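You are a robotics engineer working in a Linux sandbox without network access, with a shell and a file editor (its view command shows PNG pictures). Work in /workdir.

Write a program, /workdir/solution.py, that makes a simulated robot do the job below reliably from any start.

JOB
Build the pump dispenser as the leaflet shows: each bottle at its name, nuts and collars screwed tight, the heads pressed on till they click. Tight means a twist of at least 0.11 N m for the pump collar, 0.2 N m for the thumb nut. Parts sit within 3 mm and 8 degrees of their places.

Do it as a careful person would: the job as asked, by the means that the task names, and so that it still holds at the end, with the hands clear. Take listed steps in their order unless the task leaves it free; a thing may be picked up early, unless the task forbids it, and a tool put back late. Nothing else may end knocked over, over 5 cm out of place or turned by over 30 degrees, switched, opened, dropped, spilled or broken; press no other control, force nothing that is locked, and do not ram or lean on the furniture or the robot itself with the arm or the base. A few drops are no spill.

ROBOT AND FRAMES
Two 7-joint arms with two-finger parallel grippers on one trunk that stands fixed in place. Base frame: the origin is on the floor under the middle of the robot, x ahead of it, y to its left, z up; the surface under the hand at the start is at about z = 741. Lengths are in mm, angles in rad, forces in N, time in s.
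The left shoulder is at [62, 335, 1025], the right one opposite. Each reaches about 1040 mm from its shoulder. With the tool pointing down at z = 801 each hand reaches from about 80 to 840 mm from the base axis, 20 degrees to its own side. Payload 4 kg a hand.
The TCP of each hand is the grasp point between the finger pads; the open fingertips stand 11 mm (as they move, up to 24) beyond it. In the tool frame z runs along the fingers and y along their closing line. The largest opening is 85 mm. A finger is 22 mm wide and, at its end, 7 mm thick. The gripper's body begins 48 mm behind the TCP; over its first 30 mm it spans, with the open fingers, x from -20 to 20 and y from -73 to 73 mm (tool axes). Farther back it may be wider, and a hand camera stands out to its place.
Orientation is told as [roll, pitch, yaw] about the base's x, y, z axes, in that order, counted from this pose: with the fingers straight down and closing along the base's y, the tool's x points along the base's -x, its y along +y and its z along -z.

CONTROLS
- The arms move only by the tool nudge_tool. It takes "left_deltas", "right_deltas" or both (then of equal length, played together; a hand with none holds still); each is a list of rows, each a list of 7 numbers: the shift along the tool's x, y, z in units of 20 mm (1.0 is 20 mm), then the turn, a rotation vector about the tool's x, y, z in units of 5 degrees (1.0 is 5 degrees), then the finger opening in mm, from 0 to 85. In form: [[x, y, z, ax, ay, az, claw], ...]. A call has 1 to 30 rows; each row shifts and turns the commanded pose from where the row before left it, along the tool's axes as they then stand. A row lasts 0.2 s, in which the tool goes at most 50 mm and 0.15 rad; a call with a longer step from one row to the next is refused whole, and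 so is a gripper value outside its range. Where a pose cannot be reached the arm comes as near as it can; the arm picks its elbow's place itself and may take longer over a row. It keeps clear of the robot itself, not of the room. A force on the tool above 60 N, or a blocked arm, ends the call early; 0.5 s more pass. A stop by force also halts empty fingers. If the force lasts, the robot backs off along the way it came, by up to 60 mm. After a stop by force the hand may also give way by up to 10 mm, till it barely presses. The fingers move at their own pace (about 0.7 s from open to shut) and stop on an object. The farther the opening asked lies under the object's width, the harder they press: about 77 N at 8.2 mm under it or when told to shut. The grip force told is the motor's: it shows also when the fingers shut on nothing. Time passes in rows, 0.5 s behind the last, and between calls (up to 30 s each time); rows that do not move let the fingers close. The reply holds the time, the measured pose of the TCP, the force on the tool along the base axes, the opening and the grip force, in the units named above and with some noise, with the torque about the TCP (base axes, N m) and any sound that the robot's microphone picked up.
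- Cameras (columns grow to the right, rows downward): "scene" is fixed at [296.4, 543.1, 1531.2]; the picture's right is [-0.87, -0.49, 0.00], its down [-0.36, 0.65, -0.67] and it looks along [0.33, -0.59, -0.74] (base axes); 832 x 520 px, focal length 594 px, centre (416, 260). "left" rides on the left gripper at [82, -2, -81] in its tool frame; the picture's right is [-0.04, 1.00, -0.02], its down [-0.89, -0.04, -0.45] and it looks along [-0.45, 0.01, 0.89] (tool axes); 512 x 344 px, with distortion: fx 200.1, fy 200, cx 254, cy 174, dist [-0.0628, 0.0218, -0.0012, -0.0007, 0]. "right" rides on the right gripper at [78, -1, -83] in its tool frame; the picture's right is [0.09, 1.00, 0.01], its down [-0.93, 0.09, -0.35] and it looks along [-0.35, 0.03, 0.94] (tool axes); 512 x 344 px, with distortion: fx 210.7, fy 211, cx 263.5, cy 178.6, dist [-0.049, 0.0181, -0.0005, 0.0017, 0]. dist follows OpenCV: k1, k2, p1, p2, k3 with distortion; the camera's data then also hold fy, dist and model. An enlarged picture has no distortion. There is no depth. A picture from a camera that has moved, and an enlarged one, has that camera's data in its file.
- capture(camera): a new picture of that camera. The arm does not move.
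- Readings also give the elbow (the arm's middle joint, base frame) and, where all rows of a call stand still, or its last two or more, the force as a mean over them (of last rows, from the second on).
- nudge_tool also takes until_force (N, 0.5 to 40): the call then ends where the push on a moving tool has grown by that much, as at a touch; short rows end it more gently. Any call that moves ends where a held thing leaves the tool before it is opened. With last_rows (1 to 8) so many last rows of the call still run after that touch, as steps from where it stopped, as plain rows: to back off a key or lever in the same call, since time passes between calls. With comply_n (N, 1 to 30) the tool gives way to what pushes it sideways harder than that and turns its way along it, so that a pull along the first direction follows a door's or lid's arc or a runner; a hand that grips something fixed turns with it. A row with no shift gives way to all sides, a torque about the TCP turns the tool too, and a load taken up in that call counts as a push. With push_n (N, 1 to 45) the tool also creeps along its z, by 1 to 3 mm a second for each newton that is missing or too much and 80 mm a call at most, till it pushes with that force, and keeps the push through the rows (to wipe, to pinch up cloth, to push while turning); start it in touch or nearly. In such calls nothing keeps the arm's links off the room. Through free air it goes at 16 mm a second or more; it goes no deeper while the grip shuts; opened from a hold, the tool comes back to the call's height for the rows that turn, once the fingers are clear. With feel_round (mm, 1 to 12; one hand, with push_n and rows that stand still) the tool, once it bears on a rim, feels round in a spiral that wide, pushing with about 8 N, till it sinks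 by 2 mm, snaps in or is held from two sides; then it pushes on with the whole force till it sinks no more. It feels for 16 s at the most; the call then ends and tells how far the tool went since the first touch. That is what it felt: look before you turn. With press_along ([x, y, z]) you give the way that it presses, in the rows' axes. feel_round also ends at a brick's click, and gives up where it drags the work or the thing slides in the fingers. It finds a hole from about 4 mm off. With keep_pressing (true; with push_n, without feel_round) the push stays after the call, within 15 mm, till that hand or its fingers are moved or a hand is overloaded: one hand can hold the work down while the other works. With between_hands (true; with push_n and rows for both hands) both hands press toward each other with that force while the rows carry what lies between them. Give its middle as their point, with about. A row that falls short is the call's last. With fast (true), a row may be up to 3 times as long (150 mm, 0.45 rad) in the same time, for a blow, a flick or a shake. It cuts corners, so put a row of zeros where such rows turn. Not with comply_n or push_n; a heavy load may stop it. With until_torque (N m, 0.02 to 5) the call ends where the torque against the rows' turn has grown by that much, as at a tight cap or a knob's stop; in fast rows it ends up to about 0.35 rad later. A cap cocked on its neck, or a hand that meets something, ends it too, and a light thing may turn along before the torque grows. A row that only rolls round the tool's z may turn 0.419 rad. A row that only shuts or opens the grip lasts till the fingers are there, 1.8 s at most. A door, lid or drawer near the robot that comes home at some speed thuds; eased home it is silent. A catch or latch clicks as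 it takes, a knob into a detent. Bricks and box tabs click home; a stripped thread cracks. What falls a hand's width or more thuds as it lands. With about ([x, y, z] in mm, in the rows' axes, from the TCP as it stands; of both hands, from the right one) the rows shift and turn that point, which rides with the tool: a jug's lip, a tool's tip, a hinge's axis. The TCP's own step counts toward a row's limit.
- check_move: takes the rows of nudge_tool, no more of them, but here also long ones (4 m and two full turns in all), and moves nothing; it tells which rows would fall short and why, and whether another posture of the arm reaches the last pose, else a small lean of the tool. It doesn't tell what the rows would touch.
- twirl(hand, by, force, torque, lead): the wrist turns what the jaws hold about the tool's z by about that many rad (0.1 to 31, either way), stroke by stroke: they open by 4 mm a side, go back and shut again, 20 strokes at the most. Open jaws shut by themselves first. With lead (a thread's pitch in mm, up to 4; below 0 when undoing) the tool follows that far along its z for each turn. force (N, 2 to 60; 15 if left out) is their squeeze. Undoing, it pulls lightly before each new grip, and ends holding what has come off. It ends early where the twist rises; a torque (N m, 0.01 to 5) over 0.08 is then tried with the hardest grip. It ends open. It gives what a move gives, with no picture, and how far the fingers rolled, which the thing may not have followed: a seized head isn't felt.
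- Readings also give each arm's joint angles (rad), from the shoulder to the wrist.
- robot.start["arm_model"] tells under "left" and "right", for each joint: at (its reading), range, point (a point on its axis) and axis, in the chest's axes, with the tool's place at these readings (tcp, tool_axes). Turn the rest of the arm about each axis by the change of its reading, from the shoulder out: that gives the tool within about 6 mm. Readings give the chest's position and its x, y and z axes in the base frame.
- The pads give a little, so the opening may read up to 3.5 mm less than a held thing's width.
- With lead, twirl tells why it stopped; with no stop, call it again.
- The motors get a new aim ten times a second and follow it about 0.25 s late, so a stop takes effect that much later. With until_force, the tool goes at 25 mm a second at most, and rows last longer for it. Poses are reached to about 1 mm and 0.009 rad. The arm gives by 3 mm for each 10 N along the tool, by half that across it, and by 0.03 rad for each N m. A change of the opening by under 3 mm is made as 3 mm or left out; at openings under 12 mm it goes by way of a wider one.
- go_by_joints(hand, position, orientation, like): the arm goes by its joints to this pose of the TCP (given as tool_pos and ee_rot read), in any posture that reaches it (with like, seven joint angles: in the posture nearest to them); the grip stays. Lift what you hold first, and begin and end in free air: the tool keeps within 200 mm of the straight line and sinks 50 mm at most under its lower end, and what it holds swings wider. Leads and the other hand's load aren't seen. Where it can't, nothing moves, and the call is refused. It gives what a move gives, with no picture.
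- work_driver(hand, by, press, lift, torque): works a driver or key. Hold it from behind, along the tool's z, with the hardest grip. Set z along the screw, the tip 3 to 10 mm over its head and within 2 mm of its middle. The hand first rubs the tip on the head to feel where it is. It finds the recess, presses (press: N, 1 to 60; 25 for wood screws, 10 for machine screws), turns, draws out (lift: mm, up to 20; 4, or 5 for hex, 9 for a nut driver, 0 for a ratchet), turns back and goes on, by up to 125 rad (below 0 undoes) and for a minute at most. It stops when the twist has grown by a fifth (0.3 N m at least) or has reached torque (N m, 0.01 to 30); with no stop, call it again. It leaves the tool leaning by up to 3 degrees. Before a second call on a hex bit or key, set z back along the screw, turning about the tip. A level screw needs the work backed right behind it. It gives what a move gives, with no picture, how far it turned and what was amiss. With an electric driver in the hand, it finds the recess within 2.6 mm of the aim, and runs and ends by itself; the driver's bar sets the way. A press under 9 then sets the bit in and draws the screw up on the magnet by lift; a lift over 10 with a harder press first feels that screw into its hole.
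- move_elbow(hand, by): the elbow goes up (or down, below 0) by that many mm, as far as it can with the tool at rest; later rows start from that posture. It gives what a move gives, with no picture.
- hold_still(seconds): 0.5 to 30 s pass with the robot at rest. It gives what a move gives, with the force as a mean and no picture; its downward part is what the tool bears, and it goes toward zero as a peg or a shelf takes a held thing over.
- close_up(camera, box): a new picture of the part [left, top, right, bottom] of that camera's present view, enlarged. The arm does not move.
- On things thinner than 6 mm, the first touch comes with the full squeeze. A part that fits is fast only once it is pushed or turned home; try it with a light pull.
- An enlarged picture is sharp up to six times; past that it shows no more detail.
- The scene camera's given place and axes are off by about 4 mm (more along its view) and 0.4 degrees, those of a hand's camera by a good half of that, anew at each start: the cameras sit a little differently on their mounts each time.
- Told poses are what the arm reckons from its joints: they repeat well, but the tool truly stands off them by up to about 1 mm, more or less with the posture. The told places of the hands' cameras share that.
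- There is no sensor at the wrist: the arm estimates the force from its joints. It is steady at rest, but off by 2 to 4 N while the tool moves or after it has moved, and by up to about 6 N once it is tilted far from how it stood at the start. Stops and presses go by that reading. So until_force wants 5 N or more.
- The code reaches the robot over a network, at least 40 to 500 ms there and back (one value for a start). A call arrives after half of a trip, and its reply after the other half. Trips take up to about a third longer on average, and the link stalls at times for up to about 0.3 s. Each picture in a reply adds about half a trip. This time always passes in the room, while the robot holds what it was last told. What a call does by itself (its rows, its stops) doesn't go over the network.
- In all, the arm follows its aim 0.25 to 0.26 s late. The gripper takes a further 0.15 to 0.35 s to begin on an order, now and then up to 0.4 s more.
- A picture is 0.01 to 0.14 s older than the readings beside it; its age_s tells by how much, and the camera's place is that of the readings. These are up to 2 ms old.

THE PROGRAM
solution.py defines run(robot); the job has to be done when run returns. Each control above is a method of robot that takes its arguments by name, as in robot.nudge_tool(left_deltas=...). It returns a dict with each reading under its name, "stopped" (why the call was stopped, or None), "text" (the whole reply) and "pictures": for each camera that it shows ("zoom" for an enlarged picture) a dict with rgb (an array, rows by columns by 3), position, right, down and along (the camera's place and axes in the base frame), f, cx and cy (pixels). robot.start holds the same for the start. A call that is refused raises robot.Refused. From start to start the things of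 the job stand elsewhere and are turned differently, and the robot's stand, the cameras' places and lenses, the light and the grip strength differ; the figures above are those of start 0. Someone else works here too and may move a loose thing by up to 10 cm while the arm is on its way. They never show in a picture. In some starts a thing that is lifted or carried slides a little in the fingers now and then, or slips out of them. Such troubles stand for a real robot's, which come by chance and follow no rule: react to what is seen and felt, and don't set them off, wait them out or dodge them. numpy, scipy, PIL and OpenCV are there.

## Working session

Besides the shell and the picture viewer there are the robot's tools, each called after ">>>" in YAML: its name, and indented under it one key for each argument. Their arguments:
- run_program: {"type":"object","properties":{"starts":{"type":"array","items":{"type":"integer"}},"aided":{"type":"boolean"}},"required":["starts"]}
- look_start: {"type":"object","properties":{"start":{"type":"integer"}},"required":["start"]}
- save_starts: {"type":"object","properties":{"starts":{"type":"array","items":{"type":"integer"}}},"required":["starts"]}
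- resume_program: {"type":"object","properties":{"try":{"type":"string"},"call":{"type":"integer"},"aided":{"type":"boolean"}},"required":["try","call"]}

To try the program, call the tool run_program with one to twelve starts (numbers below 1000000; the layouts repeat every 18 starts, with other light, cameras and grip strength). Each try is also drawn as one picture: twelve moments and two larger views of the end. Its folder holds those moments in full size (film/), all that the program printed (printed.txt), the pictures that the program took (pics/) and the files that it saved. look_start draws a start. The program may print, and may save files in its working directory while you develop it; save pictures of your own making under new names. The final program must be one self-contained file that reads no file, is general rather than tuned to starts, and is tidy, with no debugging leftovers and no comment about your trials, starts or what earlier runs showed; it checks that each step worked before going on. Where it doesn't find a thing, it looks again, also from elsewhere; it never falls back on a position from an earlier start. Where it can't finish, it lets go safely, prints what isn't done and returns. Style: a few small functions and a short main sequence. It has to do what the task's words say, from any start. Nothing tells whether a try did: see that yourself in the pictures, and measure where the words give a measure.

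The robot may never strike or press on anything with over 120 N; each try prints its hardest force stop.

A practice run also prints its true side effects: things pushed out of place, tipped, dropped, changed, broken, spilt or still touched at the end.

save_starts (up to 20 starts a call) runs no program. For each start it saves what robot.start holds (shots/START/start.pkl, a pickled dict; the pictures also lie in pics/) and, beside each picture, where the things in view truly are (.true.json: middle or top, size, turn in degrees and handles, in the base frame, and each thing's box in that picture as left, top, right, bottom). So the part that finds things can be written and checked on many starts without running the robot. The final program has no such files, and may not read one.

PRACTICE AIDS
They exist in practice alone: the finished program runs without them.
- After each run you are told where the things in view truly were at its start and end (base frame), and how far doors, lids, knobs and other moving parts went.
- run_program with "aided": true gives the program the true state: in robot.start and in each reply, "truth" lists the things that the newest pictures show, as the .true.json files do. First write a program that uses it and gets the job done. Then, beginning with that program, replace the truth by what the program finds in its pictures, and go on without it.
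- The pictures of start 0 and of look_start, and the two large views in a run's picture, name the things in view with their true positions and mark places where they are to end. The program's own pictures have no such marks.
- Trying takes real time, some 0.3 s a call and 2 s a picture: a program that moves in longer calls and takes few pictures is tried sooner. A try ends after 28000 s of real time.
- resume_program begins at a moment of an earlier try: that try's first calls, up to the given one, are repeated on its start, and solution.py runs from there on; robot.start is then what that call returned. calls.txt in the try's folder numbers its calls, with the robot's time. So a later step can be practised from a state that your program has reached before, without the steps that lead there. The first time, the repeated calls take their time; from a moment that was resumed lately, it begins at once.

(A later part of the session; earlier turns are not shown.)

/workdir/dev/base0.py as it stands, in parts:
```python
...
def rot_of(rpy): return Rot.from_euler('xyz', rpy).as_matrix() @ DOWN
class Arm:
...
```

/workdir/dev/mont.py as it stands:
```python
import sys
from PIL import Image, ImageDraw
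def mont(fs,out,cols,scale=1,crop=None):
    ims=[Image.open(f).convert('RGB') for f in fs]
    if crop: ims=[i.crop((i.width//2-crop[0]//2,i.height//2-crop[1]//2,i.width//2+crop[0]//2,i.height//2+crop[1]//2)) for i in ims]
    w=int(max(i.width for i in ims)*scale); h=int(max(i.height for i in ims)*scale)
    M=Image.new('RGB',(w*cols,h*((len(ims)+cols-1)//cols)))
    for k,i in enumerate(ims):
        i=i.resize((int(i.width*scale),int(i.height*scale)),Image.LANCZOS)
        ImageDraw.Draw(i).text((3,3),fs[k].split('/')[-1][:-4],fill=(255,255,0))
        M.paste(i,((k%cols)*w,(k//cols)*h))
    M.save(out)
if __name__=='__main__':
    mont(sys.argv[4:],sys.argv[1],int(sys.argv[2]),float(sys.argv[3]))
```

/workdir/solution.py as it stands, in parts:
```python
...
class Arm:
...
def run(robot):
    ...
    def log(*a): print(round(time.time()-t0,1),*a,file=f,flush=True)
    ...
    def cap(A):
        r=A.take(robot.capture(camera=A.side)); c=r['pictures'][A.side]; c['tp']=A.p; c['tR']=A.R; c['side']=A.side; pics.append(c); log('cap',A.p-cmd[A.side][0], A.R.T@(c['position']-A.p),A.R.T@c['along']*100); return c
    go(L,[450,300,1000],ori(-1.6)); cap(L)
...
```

View /tmp/a.png

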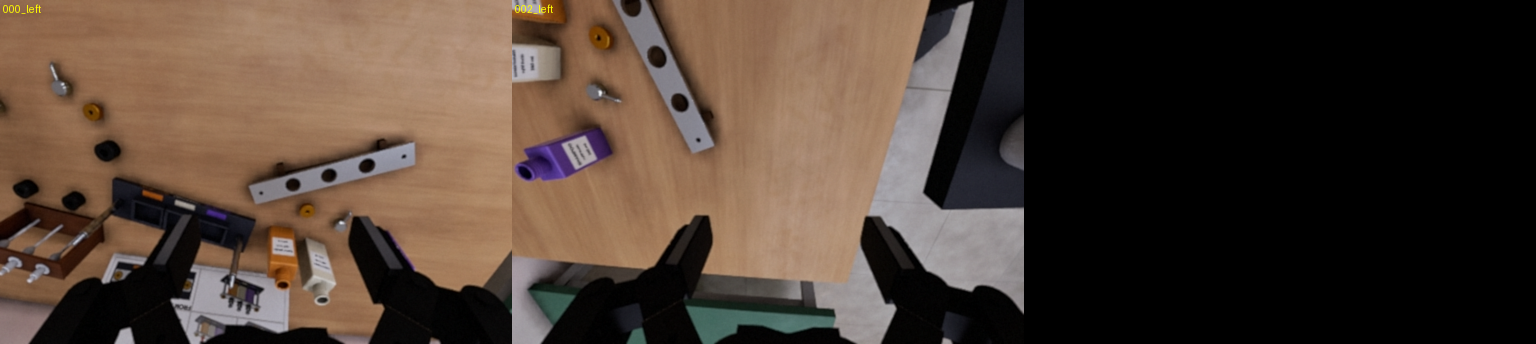

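View /tmp/b.png

```text
The path /tmp/b.png does not exist. Please provide a valid path.
```

```bash
cd /workdir; sed -i 's/r=A.take(robot.capture(camera=A.side))/r=robot.capture(camera=A.side)/' solution.py
```

```text
(no output)
```

>>> run_program:
  starts: [16]
  aided: true

```text
start 16: the program ran to its end; ended at 44 s after 34 calls; force stops 0; side effects: none; picture: runs/008_start16/film.png
truly, at the start (base frame, mm): dispenser stand middle [715.0, -82.0, 807.0], turned -110.0 degrees; shampoo refill bottle middle [769.0, 311.0, 803.0], turned -85.0 degrees; dip tube pump middle [751.0, -307.0, 818.0], turned 88.0 degrees; conditioner refill bottle middle [796.0, 179.0, 803.0], turned -116.0 degrees; dip tube pump middle [737.0, -356.0, 818.0], turned 69.0 degrees; body wash refill bottle middle [760.0, 113.0, 803.0], turned -98.0 degrees; dip tube pump middle [723.0, -404.0, 818.0], turned 118.0 degrees; locking bar middle [617.0, 194.0, 756.0], turned 106.0 degrees; pump collar middle [571.0, -191.0, 751.0], turned -100.0 degrees; pump head middle [719.0, 236.0, 748.0], turned -115.0 degrees; pump collar middle [675.0, -301.0, 751.0], turned -88.0 degrees; pump head middle [453.0, -235.0, 748.0], turned -90.0 degrees; pump collar middle [647.0, -397.0, 751.0], turned -105.0 degrees; pump head middle [476.0, -372.0, 748.0], turned -103.0 degrees; thumb nut middle [696.0, 164.0, 747.0], turned -104.0 degrees; thumb nut middle [505.0, -195.0, 747.0], turned -90.0 degrees
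truly, at the end (base frame, mm): dispenser stand middle [715.0, -82.0, 807.0], turned -110.0 degrees; shampoo refill bottle middle [769.0, 311.0, 803.0], turned -85.0 degrees; dip tube pump middle [751.0, -307.0, 818.0], turned 88.0 degrees; conditioner refill bottle middle [796.0, 179.0, 803.0], turned -116.0 degrees; dip tube pump middle [737.0, -356.0, 818.0], turned 69.0 degrees; body wash refill bottle middle [760.0, 113.0, 803.0], turned -98.0 degrees; dip tube pump middle [723.0, -404.0, 818.0], turned 118.0 degrees; locking bar middle [617.0, 194.0, 756.0], turned 106.0 degrees; pump collar middle [571.0, -191.0, 751.0], turned -100.0 degrees; pump head middle [719.0, 236.0, 748.0], turned -115.0 degrees; pump collar middle [675.0, -301.0, 751.0], turned -88.0 degrees; pump head middle [453.0, -235.0, 748.0], turned -90.0 degrees; pump collar middle [647.0, -397.0, 751.0], turned -105.0 degrees; pump head middle [476.0, -372.0, 748.0], turned -103.0 degrees; thumb nut middle [696.0, 164.0, 747.0], turned -104.0 degrees; thumb nut middle [505.0, -195.0, 747.0], turned -90.0 degrees
```

```bash
cd /workdir; d=$(ls -d runs/* | tail -1); cut -c1-200 $d/log.txt | tr -s ' '; python3 dev/mont.py /tmp/a.png 3 1 $(ls $d/pics/*_left.png | tail -6); python3 dev/mont.py /tmp/b.png 2 1 $(ls $d/pics/*_zoom.png | tail -4)
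```

```text
1.6 left 3.1 [ 450. 300. 1000.] err [-0.2 0.8 -0.4] [0. 0. 0.31] F [ 0.5 -0.7 -1.1] q [-0.07 0.25 -0.18 1.73 0.05 1.17 1.48]
2.1 cap [-0.2 0.8 -0.4] [ 78.01 -0.36 -85.6 ] [-45.57 -6.07 88.81]
3.8 left 6.6 [ 450. 300. 1000.] err [-0.5 -0.1 -0.1] [-0. 0.29 0.09] F [-0.1 0.7 -0.3] q [ 0.13 0.25 0.07 1.73 -0.02 1.17 -0.05]
4.5 cap [-0.5 -0.1 -0.1] [ 77.37 -0.48 -85.79] [-45.21 -5.98 89. ]
6.0 left 10.2 [ 450. 300. 1000.] err [-0.2 0.3 -0.4] [-0.11 -0.06 0.03] F [-1.3 -0.7 0.3] q [ 0.33 0.24 0.33 1.74 -0.09 1.17 -1.58]
6.6 cap [-0.2 0.3 -0.4] [ 77.56 0.3 -85.56] [-45.22 -5.69 89.01]
8.2 left 13.8 [600. 200. 950.] err [ 0.2 0.4 -0.6] [-0. 0.29 0.02] F [-0.3 -0.7 -1.1] q [ 0.21 0.66 -0.05 1.22 0.03 1.26 -0.26]
8.9 cap [ 0.2 0.4 -0.6] [ 77.27 -0.17 -85.49] [-45.22 -5.88 89. ]
9.4 left 15.3 [600. 200. 950.] err [ 0.1 0.6 -0.5] [-0. 0.17 0.09] F [-0.5 -0.7 -1. ] q [ 0.21 0.66 -0.05 1.23 0.03 1.26 -0.26]
9.8 left 16.3 [600. 200. 950.] err [ 0.1 0.6 -0.6] [-0. 0.29 0.09] F [-0.5 -0.7 -1. ] q [ 0.21 0.66 -0.05 1.23 0.03 1.26 -0.26]
10.3 left 17.3 [600. 200. 950.] err [ 0.1 0.6 -0.6] [-0. 0.17 0.09] F [-0.5 -0.7 -1. ] q [ 0.21 0.66 -0.05 1.23 0.03 1.26 -0.26]
10.7 left 18.3 [600.3 200. 950. ] err [-0.1 0.6 -0.6] [-0. 0.17 0.09] F [-0.5 -0.7 -0.9] q [ 0.21 0.66 -0.05 1.23 0.03 1.26 -0.26]
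11.2 left 19.3 [600.6 200. 950. ] err [-0.5 0.6 -0.6] [-0. 0.29 0.09] F [-0.4 -0.7 -0.8] q [ 0.21 0.66 -0.05 1.23 0.03 1.26 -0.26]
11.8 left 20.3 [600.9 200. 950. ] err [ 0. 0.8 -0.6] [-0. 0.29 0.09] F [-0.8 -0.8 -0.7] q [ 0.21 0.66 -0.05 1.22 0.03 1.26 -0.26]
12.2 left 21.2 [601.2 200. 950. ] err [-0.2 0.7 -0.6] [-0. 0.29 0.09] F [-0.8 -0.8 -0.8] q [ 0.21 0.66 -0.05 1.22 0.03 1.26 -0.26]
12.7 left 22.2 [601.5 200. 950. ] err [ 0. -0.1 -0.7] [-0. 0.29 0.09] F [-0.8 -0.4 -0.8] q [ 0.21 0.67 -0.05 1.22 0.03 1.26 -0.26]
13.2 left 23.3 [601.5 199.5 950. ] err [ 0.1 0.5 -0.7] [-0. 0.29 0.09] F [-0.8 -0.4 -0.8] q [ 0.21 0.67 -0.05 1.22 0.03 1.26 -0.26]
13.7 left 24.3 [601.5 199. 950. ] err [ 0.1 1. -0.7] [-0. 0.29 0.09] F [-0.8 -0.4 -0.8] q [ 0.21 0.67 -0.05 1.22 0.03 1.26 -0.26]
14.1 left 25.3 [601.5 198.5 950. ] err [ 0.2 0.5 -0.4] [-0. 0.29 0.09] F [-0.8 -0.2 -0.5] q [ 0.21 0.67 -0.05 1.22 0.03 1.26 -0.26]
14.8 left 26.3 [601.5 198. 950. ] err [ 0.2 1. -0.4] [-0. 0.29 0.09] F [-0.8 -0.1 -0.5] q [ 0.21 0.67 -0.05 1.22 0.03 1.26 -0.26]
15.3 left 27.3 [601.5 197.5 950. ] err [-0.2 0.1 -0.7] [-0. 0.29 0.09] F [-0.2 0.1 -0.3] q [ 0.21 0.67 -0.05 1.22 0.03 1.26 -0.26]
15.7 left 28.2 [601.5 197.5 945. ] err [-0.2 0.1 -0.5] [-0. 0.29 0.09] F [ 0.1 -1.8 1.7] q [ 0.21 0.67 -0.05 1.23 0.03 1.25 -0.26]
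16.2 left 29.2 [601.5 197.5 940. ] err [ 0. 0.2 -1.6] [-0. 0.29 0.09] F [-0.7 -0.6 1.5] q [ 0.21 0.68 -0.05 1.24 0.03 1.23 -0.26]
16.7 left 30.2 [601.5 197.5 935. ] err [ 0.4 0.1 -0.9] [-0. 0.29 0.09] F [-1. -0.4 1.2] q [ 0.21 0.68 -0.05 1.24 0.03 1.22 -0.26]
17.5 left 32.0 [700. 60. 950.] err [-0.4 -0.3 -1.6] [ 0.32 0.49 -0.04] F [ 0.4 1.1 -1.4] q [ 0.33 0.68 -0.13 1.32 0.14 0.65 -0.1 ]
18.2 cap [-0.4 -0.3 -1.6] [ 77.18 -0.97 -86.33] [-44.93 -5.84 89.16]
20.7 left 37.0 [600. 150. 950.] err [ 0.3 0.3 -0.6] [-0.06 0.1 -0.15] F [ 0.5 -2.3 -0.6] q [-0.02 0.8 -0.73 1.15 0.51 1.36 1.95]
23.2 left 40.6 [600. 150. 950.] err [0.1 0.7 0. ] [-0.03 -0.16 0.2 ] F [-0.6 -0.4 0.4] q [ 0.14 0.72 -0.35 1.16 0.24 1.29 0.52]
26.7 cap [ 0.1 0.5 -1.1] [ 77.14 -0.38 -85.65] [-45.56 -6.01 88.82]
```

View /tmp/a.png

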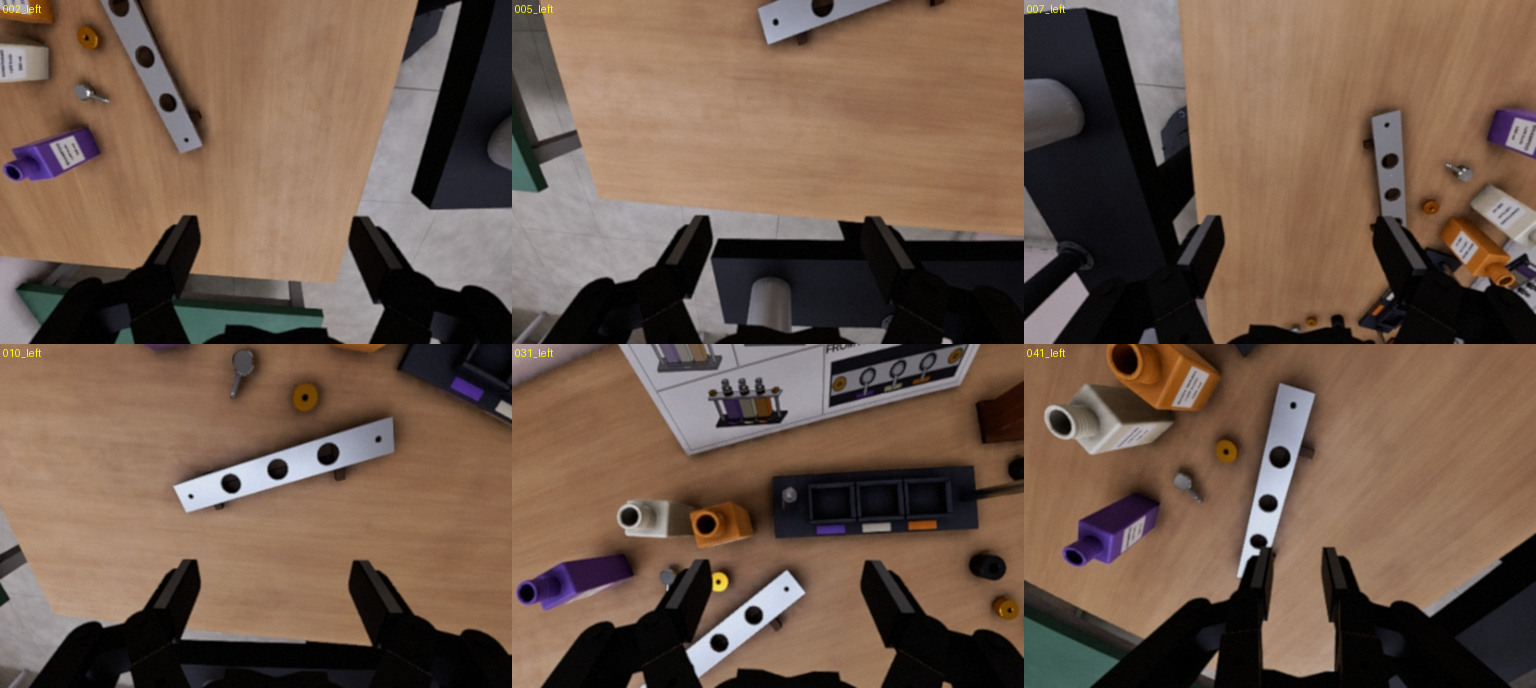

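View /tmp/b.png

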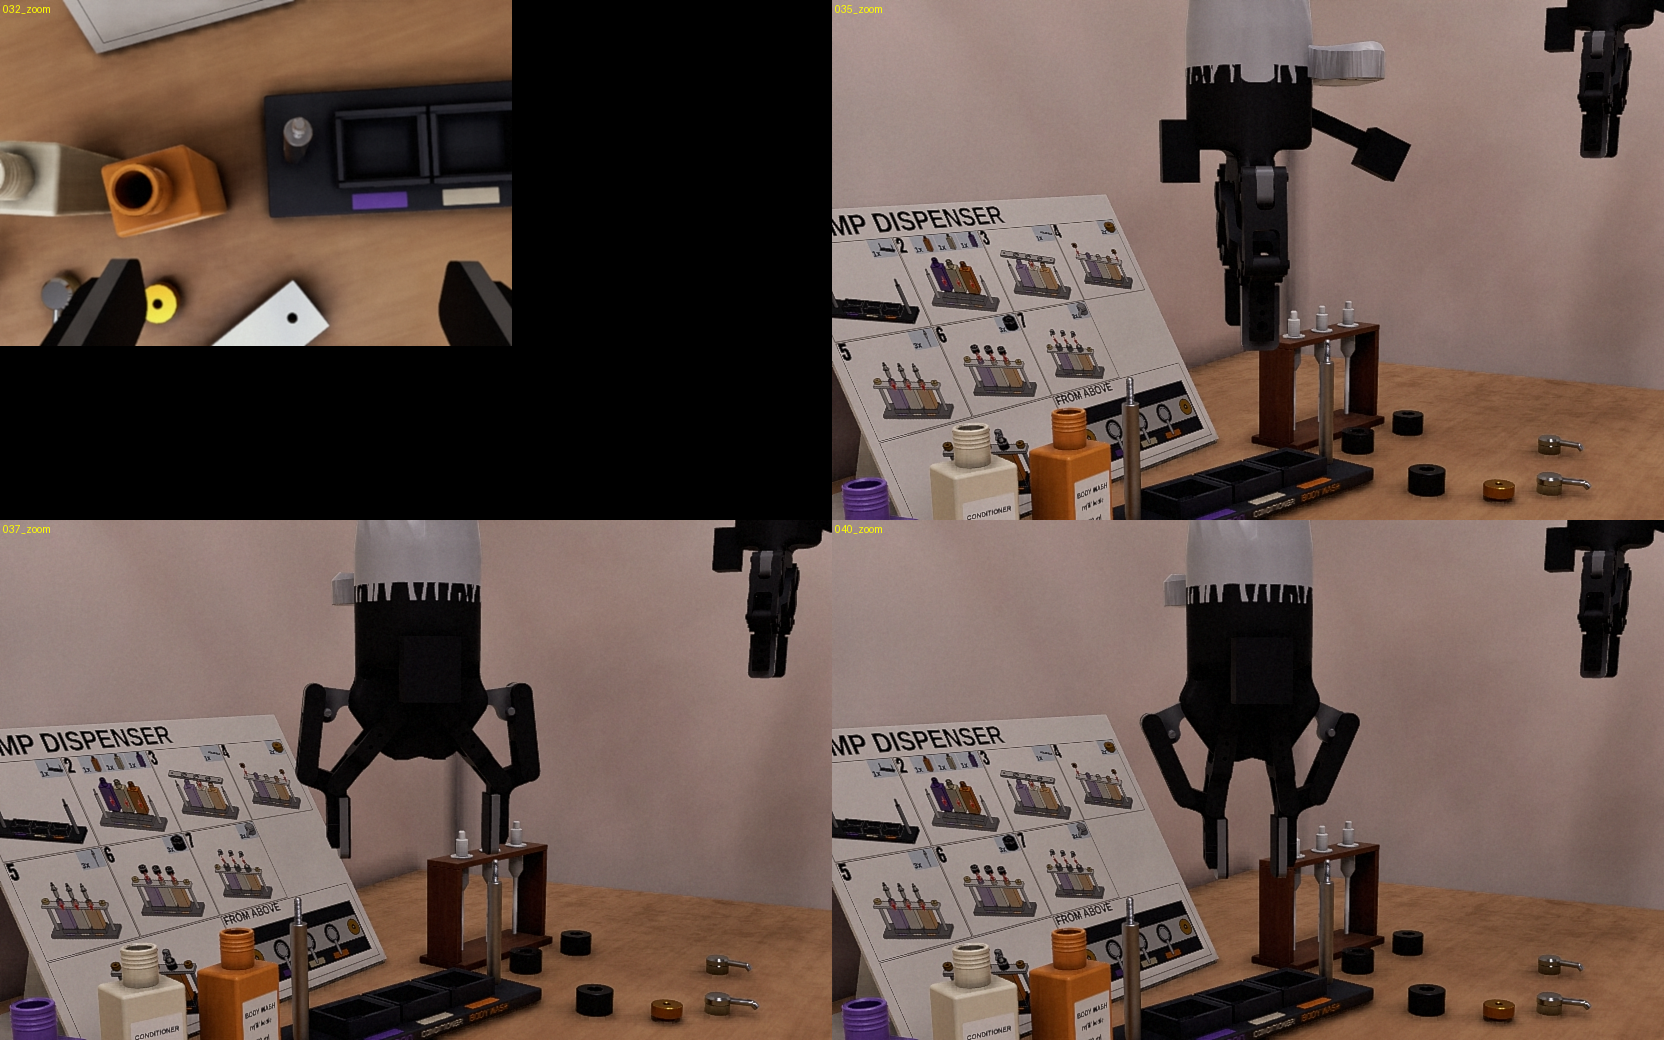

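```bash
cd /workdir; python3 - <<'E'
import pickle,numpy as np,cv2
np.set_printoptions(precision=2,suppress=True)
P=pickle.load(open('runs/008_start16/pics.pkl','rb'))
st=pickle.load(open('shots/16/start.pkl','rb'))
c=st['pictures']['left']; c['tp']=np.array(st['left_tool_pos']); print(c['along']*100,st['left_ee_rot'])
for c in [c]+P:
    if 'tp' in c:
        C=np.array([c['right'],c['down'],c['along']]); print(C@(c['tp']-c['position']), c['age_s'])
a=P[4]; z=P[5]
print({k:v for k,v in a.items() if k in('f','fy','cx','cy','dist')},{k:v for k,v in z.items() if k in('f','fy','cx','cy')}, a['position']-z['position'],(a['along']-z['along'])*1e3)
# map zoom pixels into native
v,u=np.mgrid[:z['rgb'].shape[0],:z['rgb'].shape[1]]
x=(u-z['cx'])/z['f']; y=(v-z['cy'])/z['f']
k1,k2,p1,p2,_=a['dist']; r2=x*x+y*y; g=1+k1*r2+k2*r2*r2
X=x*g+2*p1*x*y+p2*(r2+2*x*x); Y=y*g+p1*(r2+2*y*y)+2*p2*x*y
w=cv2.remap(a['rgb'],(X*a['f']+a['cx']).astype('f4'),(Y*a['fy']+a['cy']).astype('f4'),cv2.INTER_CUBIC)
g1=cv2.GaussianBlur(w.mean(2).astype('f4'),(0,0),1); g2=cv2.GaussianBlur(z['rgb'].mean(2).astype('f4'),(0,0),1.8)
M=np.eye(2,3,dtype='f4'); np.set_printoptions(precision=4); print(cv2.findTransformECC(g1,g2,M,cv2.MOTION_AFFINE)); print(M@[256,173,1]-[256,173])
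ims=[]
for c in P[:4]:
    g=np.log(c['rgb'].mean(2).astype('f4')+10); h=cv2.GaussianBlur(g,(0,0),.7)-cv2.GaussianBlur(g,(0,0),6); ims.append(np.clip(128+h*2500,0,255))
cv2.imwrite('/tmp/a.png',np.vstack([np.hstack(ims[:2]),np.hstack(ims[2:])]))
E
```

```text
[ 45.63  -5.63 -88.8 ] [0.0, -0.002, 0.0]
[  6.41  29.85 111.28] 0.028
[  7.23  30.32 111.55] 0.036
[  7.16  30.11 111.3 ] 0.041
[  6.17  30.38 111.24] 0.045
[  6.65  30.18 111.02] 0.026
[  7.46  30.09 111.59] 0.026
[  7.02  29.55 111.19] 0.017
{'f': 218.5, 'cx': 258.6, 'cy': 182.3, 'fy': 218.6, 'dist': array([-0.02, -0.01,  0.  , -0.  ,  0.  ])} {'f': 430.6, 'cx': 260.8, 'cy': 193.9} [ 0.  -0.1 -0.1] [0.1 0.3 0. ]
(0.9927170818029912, array([[ 0.9995, -0.0001,  0.5658],
       [ 0.001 ,  1.0053, -0.8421]], dtype=float32))
[0.4315 0.3466][ WARN:0@0.068] global loadsave.cpp:1063 imwrite_ Unsupported depth image for selected encoder is fallbacked to CV_8U.
```

View /tmp/a.png

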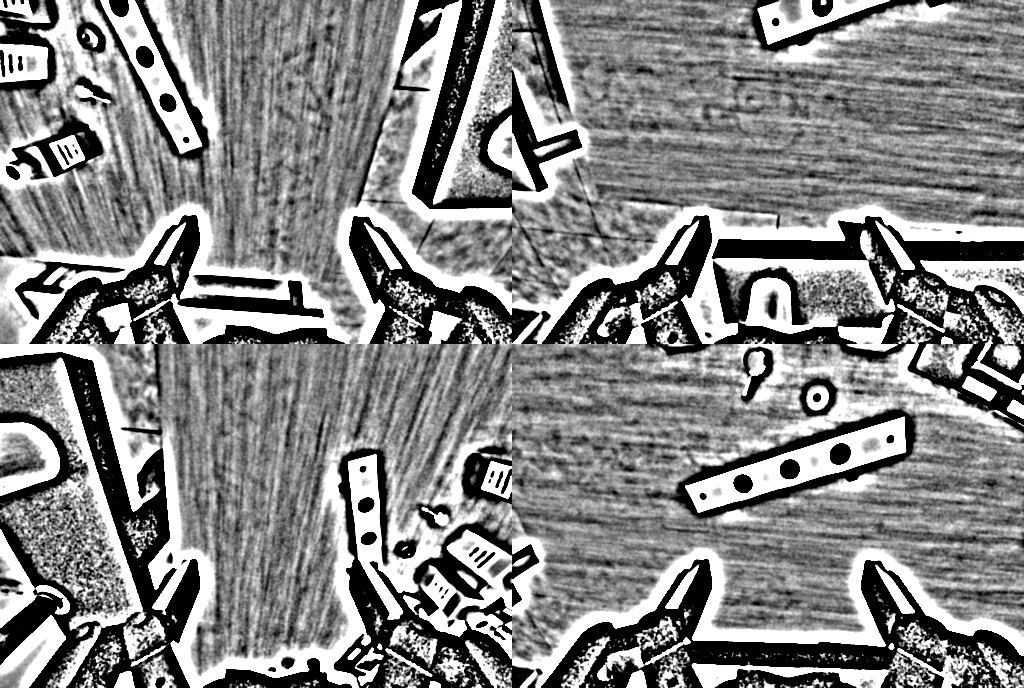

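```bash
cd /workdir; cat >> dev/base0.py <<'E'
import time
def ori(yaw,tilt=0): # yaw: direction of camera side; tilt>0: fingers point toward the camera side
    return Rot.from_euler('ZY',[yaw,-tilt]).as_matrix() @ np.diag([1.,-1,-1])
E
cat dev/base0.py > solution.py; cat >> solution.py <<'E'
def run(robot):
    L=Arm(robot,'left'); R=Arm(robot,'right')
    cmd={'left':[L.p,L.R],'right':[R.p,R.R]}
    def go(A,p,Q=None,**kw):
        A.p,A.R=cmd[A.side]; Q=A.R if Q is None else Q; p=np.array(p,float)
        r=A.go(p,Q,**kw); cmd[A.side]=[p,Q]
        if 'out of reach' in r['text']: print('short',p); cmd[A.side]=[A.p,A.R]
        return r
    D=[]
    def view(p,yaw,tilt,zoom=None):
        r0=go(L,p,ori(yaw,tilt)); c0=robot.capture(camera='left')['pictures']['left']
        r1=robot.hold_still(seconds=1.0); c1=robot.capture(camera='left')['pictures']['left']
        z=[robot.close_up(camera='left',box=b)['pictures']['zoom'] for b in zoom or []]
        D.append(dict(r0=r0,r1=r1,c0=c0,c1=c1,z=z,cmd=cmd['left']))
    go(R,[400,-450,1050])
    go(L,[500,200,1000],ori(-1.6))
    for y in [-2.6,-1.8,-1,-.2,.6,1.4,2.2,1.4,.6,-.2,-1]: view([680,170,950],y,0)
    for y in [-1.2,-.4,.4]:
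        view([700,120,950],y,.5,[[128,86,384,258],[0,0,256,172],[213,143,299,201]] if y==-.4 else None)
    for p in [[700,120,1050],[700,250,950],[600,100,900],[760,0,950],[700,120,950]]: view(p,-.4,.5)
    for y in [-2.6,-1.8,-1]: view([560,170,950],y,0)
    pickle.dump((robot.start,D),open('pics.pkl','wb'))
E
```

```text
(no output)
```

>>> run_program:
  starts: [0]
  aided: true

```text
start 0: the program ran to its end; ended at 84 s after 93 calls; force stops 0; side effects: none; picture: runs/009_start0/film.png
truly, at the start (base frame, mm): dispenser stand middle [711.0, -32.0, 808.0], turned -106.0 degrees; shampoo refill bottle middle [660.0, 350.0, 803.0], turned -121.0 degrees; dip tube pump middle [787.0, -313.0, 818.0], turned -95.0 degrees; conditioner refill bottle middle [782.0, 160.0, 803.0], turned -114.0 degrees; dip tube pump middle [769.0, -359.0, 818.0], turned -54.0 degrees; body wash refill bottle middle [714.0, 253.0, 803.0], turned -79.0 degrees; dip tube pump middle [751.0, -405.0, 818.0], turned 135.0 degrees; locking bar middle [566.0, 177.0, 756.0], turned 87.0 degrees; pump collar middle [713.0, 161.0, 752.0], turned -94.0 degrees; pump head middle [665.0, -248.0, 749.0], turned -147.0 degrees; pump collar middle [494.0, -212.0, 752.0], turned -114.0 degrees; pump head middle [586.0, -272.0, 749.0], turned -64.0 degrees; pump collar middle [666.0, -389.0, 752.0], turned -101.0 degrees; pump head middle [633.0, 207.0, 749.0], turned 74.0 degrees; thumb nut middle [769.0, -239.0, 748.0], turned -106.0 degrees; thumb nut middle [515.0, -122.0, 748.0], turned -97.0 degrees
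truly, at the end (base frame, mm): dispenser stand middle [711.0, -32.0, 808.0], turned -106.0 degrees; shampoo refill bottle middle [660.0, 350.0, 803.0], turned -121.0 degrees; dip tube pump middle [787.0, -313.0, 818.0], turned -95.0 degrees; conditioner refill bottle middle [782.0, 160.0, 803.0], turned -114.0 degrees; dip tube pump middle [769.0, -359.0, 818.0], turned -54.0 degrees; body wash refill bottle middle [714.0, 253.0, 803.0], turned -79.0 degrees; dip tube pump middle [751.0, -405.0, 818.0], turned 135.0 degrees; locking bar middle [566.0, 177.0, 756.0], turned 87.0 degrees; pump collar middle [713.0, 161.0, 752.0], turned -94.0 degrees; pump head middle [665.0, -248.0, 749.0], turned -147.0 degrees; pump collar middle [494.0, -212.0, 752.0], turned -114.0 degrees; pump head middle [586.0, -272.0, 749.0], turned -64.0 degrees; pump collar middle [666.0, -389.0, 752.0], turned -101.0 degrees; pump head middle [633.0, 207.0, 749.0], turned 74.0 degrees; thumb nut middle [769.0, -239.0, 748.0], turned -106.0 degrees; thumb nut middle [515.0, -122.0, 748.0], turned -97.0 degrees
```

```bash
cd /workdir; d=$(ls -d runs/* | tail -1); cp $d/pics.pkl dev/cal0.pkl; cat > dev/an1.py <<'E'
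import pickle,numpy as np,cv2
from base0 import *
np.set_printoptions(precision=2,suppress=True,linewidth=200)
st,D=pickle.load(open('/workdir/dev/cal0.pkl','rb'))
m=st['arm_model']['left']
def fk(r):
    q=np.array(r['left_joint angles']); p=np.array(m['tcp']); R=np.array(m['tool_axes']).T
    for i in range(6,-1,-1):
        T=Rot.from_rotvec(np.array(m['axis'][i])*(q[i]-m['at'][i])).as_matrix(); p=T@(p-m['point'][i])+m['point'][i]; R=T@R
    C=np.array(r['chest axes']).T
    return C@p+r['chest position'],C@R
def ax(c): return np.array([c['right'],c['down'],c['along']]).T
def rv(R): return np.degrees(Rot.from_matrix(R).as_rotvec())
if __name__=='__main__':
  M0=None
  for d in D:
    r=d['r1']; c=d['c1']; p=np.array(r['left_tool_pos']); R=rot_of(r['left_ee_rot']); pf,Rf=fk(r)
    M=R.T@ax(c); M0=M if M0 is None else M0
    print('settle',p-d['r0']['left_tool_pos'],c['position']-d['c0']['position'],'cmd',p-d['cmd'][0],'fk',pf-p,rv(Rf@R.T),'mount',R.T@(c['position']-p),rv(M@M0.T),ax(c).T@(p-c['position']))
E
cd dev; python3 an1.py | tr -s ' '
```

```text
settle [-0.3 0. 0.4] [-0.3 -0.2 0.3] cmd [-0.1 -0.1 0.5] fk [0.05 0.19 0.72] [-0.07 -0.04 -0.02] mount [ 81.21 -2.63 -82.51] [ 0. -0. -0.] [ 3.55 35.55 110.16]
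settle [ 0. -0.1 -0.5] [-0.3 0. -0.4] cmd [ 0.4 -0.2 1. ] fk [ 0.15 0.16 -0.16] [-0.05 0.01 0.01] mount [ 81.32 -2.28 -82.61] [0.02 0.01 0.01] [ 3.23 35.64 110.28]
settle [-0.4 0.3 -0.5] [ 0.1 0.2 -0.5] cmd [-0.5 0.1 0.5] fk [ 0.13 0.28 -0.06] [ 0.04 0.04 -0. ] mount [ 81.52 -2.92 -82.46] [0.04 0.01 0. ] [ 3.91 35.86 110.24]
settle [ 0. 0.2 -0.1] [ 0. 0.2 -0.4] cmd [-0.6 -0.1 0.7] fk [ 0.5 -0.88 0.15] [-0.09 -0.04 -0.14] mount [ 81.76 -2.49 -82.67] [-0.06 0.08 0.04] [ 3.41 36.12 110.5 ]
settle [-0.1 0.3 -0.1] [ 0.1 -0.1 -0.1] cmd [-0.3 0.1 0.9] fk [0.68 0.56 0.95] [ 0.01 -0.1 0.08] mount [ 81.27 -2.39 -82.7 ] [-0.01 0.1 -0. ] [ 3.3 35.71 110.29]
settle [0.2 0.2 0.2] [0.4 0.2 0.2] cmd [-0.3 0.2 0.6] fk [-0.08 0.43 -0.24] [0.04 0.13 0.04] mount [ 81.43 -2.22 -82.61] [-0.02 0.09 -0.01] [ 3.11 35.89 110.29]
settle [ 0.3 0.5 -0.1] [0.2 0.5 0.1] cmd [-0.1 0.2 0.6] fk [0.7 0.38 0.8 ] [ 0.04 -0.1 -0.01] mount [ 81.29 -2.42 -82.76] [-0.08 0.04 0.01] [ 3.23 35.59 110.39]
settle [ 0. -0.3 0.7] [ 0.2 -0.2 0.4] cmd [-0.7 0. 0.8] fk [-0.26 -0.35 -0.29] [-0.04 0.1 -0.11] mount [ 81.46 -2.06 -82.34] [-0.03 0.06 0.07] [ 3.05 35.98 110.08]
settle [-0.1 -0.2 -0.2] [-0.3 0. -0.3] cmd [-0.3 -0.2 0.8] fk [ 0.13 -0.31 0.56] [ 0.01 -0.02 0.07] mount [ 81.28 -2.42 -82.53] [0.01 0.11 0.01] [ 3.39 35.82 110.13]
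settle [ 0.4 -0.3 -0.3] [ 0.4 0.1 -0.6] cmd [ 0. -0.5 1. ] fk [-0.24 -0.29 -0.46] [-0.01 0.1 -0.03] mount [ 81.58 -2.56 -82.45] [-0.01 0.05 0.04] [ 3.54 35.99 110.24]
settle [ 0.2 -0.5 0. ] [ 0.7 -0.1 0.3] cmd [ 0.2 -0.4 0.9] fk [ 0.06 -0.36 0.12] [ 0.02 -0.02 0.12] mount [ 81.15 -2.66 -82.56] [ 0.06 -0.02 -0.06] [ 3.58 35.42 110.18]
settle [ 0.3 -0.5 0.9] [-0.1 0.1 0.5] cmd [ 0.3 -0.3 1. ] fk [-0.07 -0.7 1. ] [ 0.01 -0.08 -0.1 ] mount [ 81.16 -2.38 -82.4 ] [ 0.02 -0.01 0.07] [ 3.42 35.52 110.04]
settle [ 0. -0.2 -0.1] [-0.1 -0.2 0. ] cmd [0. 0.1 0.3] fk [-0.41 0.23 0.17] [0.01 0.06 0.01] mount [ 81.28 -2.48 -82.57] [0.05 0.04 0.05] [ 3.55 35.66 110.21]
settle [-0.1 -0.1 0. ] [-0.2 0.1 0.1] cmd [-0.4 -0.7 1.3] fk [ 0.27 0.64 -0.3 ] [0.05 0.01 0.09] mount [ 81.24 -2.65 -82.37] [0.06 0.12 0.06] [ 3.75 35.86 109.97]
settle [ 0. -0.1 0. ] [0. 0. 0.1] cmd [ 0.4 -0.1 0.2] fk [ 0.43 -0.39 1. ] [-0.12 -0.1 0.02] mount [ 81.11 -2.53 -82.35] [0.02 0.07 0.02] [ 3.5 35.66 109.93]
settle [ 0. 0. -0.2] [ 0. 0. -0.3] cmd [ 0.3 -0.6 1. ] fk [ 0.42 1.36 -0.1 ] [ 0.03 -0.01 0.1 ] mount [ 81.26 -2.79 -82.39] [0.02 0.06 0.03] [ 3.78 35.75 110.03]
settle [ 0.1 -0.5 0.3] [0.4 0. 0.3] cmd [ 0. -0.6 1. ] fk [ 0.1 -0.47 0.58] [-0. 0.07 -0.1 ] mount [ 81.55 -2.64 -82.58] [0.02 0. 0.12] [ 3.77 35.8 110.36]
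settle [-0.4 -0.3 0.3] [-0.7 -0.4 0.6] cmd [-0.5 -0.5 1.1] fk [ 0.5 0.6 -0.05] [ 0.03 0.03 -0.02] mount [ 81.33 -2.2 -82.24] [0.02 0.02 0.12] [ 3.33 35.81 109.95]
settle [ 0.2 -0.5 0.1] [ 0.2 -0.4 0. ] cmd [-0.2 -0.4 0.9] fk [ 0.37 -0.31 0.94] [-0.01 -0.05 -0.02] mount [ 81.27 -2.54 -82.39] [0.08 0.01 0.01] [ 3.59 35.67 110.06]
settle [-0.2 0. -0.2] [ 0.3 -0.1 -0.1] cmd [ 0.1 -0.6 0.5] fk [0.29 0.3 0.4 ] [ 0.05 -0.01 0.08] mount [ 81.46 -2.41 -82.49] [-0.1 0. 0.01] [ 3.2 35.79 110.25]
settle [ 0. 0.1 -0.1] [-0.2 0.1 -0.1] cmd [-0.5 -0.5 0.8] fk [ 0. -0.31 0.09] [ 0.03 0.07 -0.08] mount [ 81.25 -2.74 -82.29] [-0.07 -0.03 0.08] [ 3.68 35.6 110. ]
settle [0.3 0.2 0.3] [-0.1 0.1 0.5] cmd [ 0.3 -0.1 0.7] fk [ 0.19 0.14 -0.22] [0.07 0.09 0.03] mount [ 81.34 -2.5 -82.55] [ 0.01 -0.04 0.01] [ 3.45 35.58 110.27]
```

```bash
cd /workdir/dev; cat > an2.py <<'E'
from an1 import *
from scipy.optimize import least_squares
import itertools,time
def norm(c,uv):
    K=np.array([[c['f'],0,c['cx']-.5],[0,c.get('fy',c['f']),c['cy']-.5],[0,0,1]])
    xy=cv2.undistortPointsIter(np.float64(uv).reshape(-1,1,2),K,np.array(c.get('dist',np.zeros(5)),float),None,None,(3,20,1e-6)).reshape(-1,2)
    d=np.c_[xy,np.ones(len(xy))]; return d/np.linalg.norm(d,axis=1)[:,None]
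sift=cv2.SIFT_create(1500,contrastThreshold=0.01,enable_precise_upscale=True)
def feats(c):
    g=cv2.cvtColor(c['rgb'],cv2.COLOR_RGB2GRAY); k,d=sift.detectAndCompute(g,None)
    uv=np.array([p.pt for p in k]); return norm(c,uv),d,uv
def match(C):
    F=[feats(c) for c in C]; out=[]
    for i,j in itertools.combinations(range(len(C)),2):
        mm=[a for a,b in cv2.BFMatcher().knnMatch(F[i][1],F[j][1],k=2) if a.distance<.75*b.distance]
        for a in mm:
            if np.linalg.norm(F[i][0][a.queryIdx]-F[j][0][a.trainIdx])>.02: out.append([i,j,*F[i][0][a.queryIdx],*F[j][0][a.trainIdx]])
    return np.array(out)
def res(P,A,M):
    i,j=M[:,0].astype(int),M[:,1].astype(int)
    a=np.einsum('nij,nj->ni',A[i],M[:,2:5]); b=np.einsum('nij,nj->ni',A[j],M[:,5:8]); t=P[j]-P[i]
    return 200*(np.cross(a,b)*t).sum(1)/np.sqrt((np.cross(a,t)**2).sum(1)+(np.cross(b,t)**2).sum(1))
if __name__=='__main__':
    C=[d['c1'] for d in D]; t=time.time(); M=match(C); print(len(M),time.time()-t)
    P=np.array([c['position'] for c in C]); A=np.array([ax(c) for c in C]); T=np.array([rot_of(d['r1']['left_ee_rot']) for d in D])
    M=M[np.linalg.norm(P[M[:,0].astype(int)]-P[M[:,1].astype(int)],axis=1)>20]
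    M=M[abs(res(P,A,M))<6]; print(len(M))
    def cams(x): return P+T@x[:3], A@Rot.from_rotvec(np.radians(x[3:6])).as_matrix()
    def solve(M):
        s=least_squares(lambda x:np.r_[res(*cams(x),M),x[:3]*.05,x[3:]*.5],np.zeros(6),loss='cauchy',f_scale=.3)
        print(len(M),s.x,'sd',np.sqrt(np.diag(np.linalg.inv(s.jac.T@s.jac)))*.25,'med',np.median(abs(s.fun)), 'tcp in cam', cams(s.x)[1][0].T@(D[0]['r1']['left_tool_pos']+T[0][:,2]*20-cams(s.x)[0][0])); return s.x
    print(np.median(abs(res(P,A,M)))); x=solve(M)
    for sub in [range(7),range(6,11),[0,2,4,6],[1,2,3,4,11,12,13],range(11,19),[0,1,2,3,12,14,15],[7,8,9,10,16,17,18,19,20,21]]:
        solve(M[np.isin(M[:,0],sub)&np.isin(M[:,1],sub)])
    P1,A1=cams(x); M=M[abs(res(P1,A1,M))<1.5]; n=len(C)
    def free(y):
        y=y.reshape(n,6); return np.r_[res(P1+y[:,:3],Rot.from_rotvec(np.radians(y[:,3:])).as_matrix()@A1,M),(y*[.3,.3,.3,1.5,1.5,1.5]).ravel()]
    s=least_squares(free,np.zeros(n*6),loss='soft_l1',f_scale=.3); print(s.x.reshape(n,6),np.median(abs(s.fun)),np.median(abs(res(P1,A1,M))))
E
python3 an2.py
```

```text
16276 3.630314826965332
7068
0.9325637365471686
7068 [-1.27 -1.23  1.95  0.24 -0.16  0.15] sd [0.06 0.04 0.07 0.01 0.01 0.01] med 0.28384883113015813 tcp in cam [  4.73  26.8  125.61]
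633 [ 3.83 -1.58  0.49  0.25 -0.08 -0.07] sd [6.83 0.83 4.74 0.04 0.22 0.45] med 0.3331444003049412 tcp in cam [  4.96  30.75 129.19]
306 [ 1.62 -2.02 -1.88  0.33 -0.05 -0.02] sd [5.18 0.78 5.66 0.06 0.22 0.45] med 0.33880704874267964 tcp in cam [  5.22  27.87 130.3 ]
158 [-0.93 -0.88  0.15  0.22 -0.17 -0.03] sd [5.07 0.75 4.98 0.06 0.23 0.45] med 0.3497350608197628 tcp in cam [  4.3   26.29 127.39]
1029 [-1.21 -1.08  2.07  0.19 -0.17  0.15] sd [0.21 0.06 0.18 0.04 0.01 0.04] med 0.2266097981755304 tcp in cam [  4.62  26.8  125.56]
1879 [-1.69 -1.06  2.66  0.25 -0.18  0.14] sd [2.51 0.06 4.61 0.02 0.01 0.02] med 0.20594972381181173 tcp in cam [  4.61  26.77 124.78]
856 [-1.88 -0.95  2.13  0.34 -0.22  0.16] sd [0.22 0.09 0.17 0.04 0.02 0.03] med 0.24968306148095867 tcp in cam [  4.58  26.56 125.13]
863 [-1.09 -1.65  1.95  0.15 -0.11  0.13] sd [0.24 0.1  0.14 0.04 0.02 0.03] med 0.4418181835385437 tcp in cam [  5.04  26.75 125.74]
[[ 0.53  0.42  0.2  -0.09  0.08 -0.03]
 [ 0.08  0.47 -0.12 -0.06  0.02 -0.06]
 [ 1.06  0.06 -0.01  0.01  0.21  0.02]
 [ 0.1   0.23 -0.11  0.01  0.09  0.11]
 [ 0.06 -0.1   0.09  0.03  0.02 -0.01]
 [-0.02 -0.3   0.12 -0.01  0.02  0.01]
 [-0.05 -0.32 -0.74 -0.06 -0.06  0.03]
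 [ 0.39 -0.21  0.39 -0.05  0.09 -0.02]
 [-0.5   0.37  0.47 -0.06 -0.05  0.07]
 [-0.59  0.37 -0.05 -0.06 -0.07  0.04]
 [-0.22 -0.29 -0.41  0.1  -0.05  0.02]
 [ 0.17 -0.6   0.01  0.1   0.03 -0.  ]
 [ 0.26 -0.25  0.04  0.05  0.07 -0.01]
 [ 0.43 -0.1   0.32  0.02  0.09 -0.02]
 [-0.22 -0.09  0.01 -0.01 -0.05 -0.02]
 [-1.   -0.16  0.22  0.01 -0.13  0.01]
 [-0.26  0.5  -0.17 -0.06 -0.09 -0.05]
 [ 0.49 -0.29 -0.03  0.09  0.14  0.01]
 [-0.51 -0.38 -0.12  0.07 -0.04 -0.02]
 [-0.5   0.07 -0.35 -0.05 -0.15  0.07]
 [ 0.25 -0.12  0.07  0.05 -0.02 -0.04]
 [ 0.01  1.04  0.07 -0.17 -0.02 -0.13]] 0.17875807832336643 0.2026323278549286
```

```bash
cd /workdir/dev; cat > an3.py <<'E'
from an2 import *
np.set_printoptions(precision=4)
d=[d for d in D if d['z']][0]; a=d['c1']
for z in d['z']:
    v,u=np.mgrid[:z['rgb'].shape[0],:z['rgb'].shape[1]]+.5
    x=(u-z['cx'])/z['f']; y=(v-z['cy'])/z['f']
    k1,k2,p1,p2,_=a['dist']; r2=x*x+y*y; g=1+k1*r2+k2*r2*r2
    X=x*g+2*p1*x*y+p2*(r2+2*x*x); Y=y*g+p1*(r2+2*y*y)+2*p2*x*y
    U,V=(X*a['f']+a['cx']-.5).astype('f4'),(Y*a['fy']+a['cy']-.5).astype('f4')
    w=cv2.remap(a['rgb'],U,V,cv2.INTER_CUBIC); k=z['f']/a['f']
    g1=cv2.GaussianBlur(w.mean(2).astype('f4'),(0,0),1); g2=cv2.GaussianBlur(z['rgb'].mean(2).astype('f4'),(0,0),k*.6)
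    M=np.eye(2,3,dtype='f4'); print(z['f'],z['cx'],z['cy'],z['rgb'].shape,U[0,0],V[0,0],U[-1,-1],V[-1,-1],ax(z)[:,2]-ax(a)[:,2]); print(cv2.findTransformECC(g1,g2,M,cv2.MOTION_AFFINE)); print(M@[256,173,1]-[256,173])
C=[d['c1'] for d in D]; M=match(C)
P=np.array([c['position'] for c in C]); A=np.array([ax(c) for c in C]); T=np.array([rot_of(d['r1']['left_ee_rot']) for d in D])
M=M[np.linalg.norm(P[M[:,0].astype(int)]-P[M[:,1].astype(int)],axis=1)>20]
M=M[abs(res(P,A,M))<6]
def cams(x): return P+T@x[:3], A@Rot.from_rotvec(np.radians(x[3:6])).as_matrix()
def adj(x):
    N=M.copy()
    for o in (2,5):
        xy=M[:,o:o+2]/M[:,o+2:o+3]; xy=xy*(1+x[6:8]/100+x[10]/100*(xy**2).sum(1)[:,None])+x[8:10]/200; v=np.c_[xy,np.ones(len(xy))]; N[:,o:o+3]=v/np.linalg.norm(v,axis=1)[:,None]
    return N
s=least_squares(lambda x:res(*cams(x),adj(x)),np.zeros(11),loss='cauchy',f_scale=.3); print(s.x,np.sqrt(np.diag(np.linalg.inv(s.jac.T@s.jac)))*.25,np.median(abs(s.fun)))
E
python3 an3.py
```

```text
387.5 251.3 176.2 (346, 512, 3) 127.62241 85.27087 383.29794 257.81567 [0. 0. 0.]
(0.9957077034725569, array([[ 0.9996,  0.0002,  0.0511],
       [ 0.0001,  1.0009, -0.0996]], dtype=float32))
[-0.0166  0.0825]
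384.0 507.7 348.1 (346, 512, 3) -7.5417275 -5.679997 255.48012 172.14581 [0. 0. 0.]
(0.9455454424655071, array([[ 0.9998, -0.0003,  0.1303],
       [-0.0002,  1.0007,  0.1771]], dtype=float32))
[0.0094 0.2549]
1185.9 243.8 184.5 (346, 512, 3) 212.57767 142.55835 298.4389 200.50282 [0. 0. 0.]
(0.9853061778662976, array([[ 1.0029, -0.0005, -1.9485],
       [ 0.0002,  1.003 , -0.8781]], dtype=float32))
[-1.2965 -0.2977]
[-1.0692 -1.1169  1.1911  0.1956 -0.1383  0.1413 -0.2926 -0.2811 -0.1848 -0.2888 -0.0184] [0.096  0.0409 0.1454 0.0162 0.0093 0.0104 0.0515 0.0494 0.0444 0.097  0.0281] 0.28876862956534594
```

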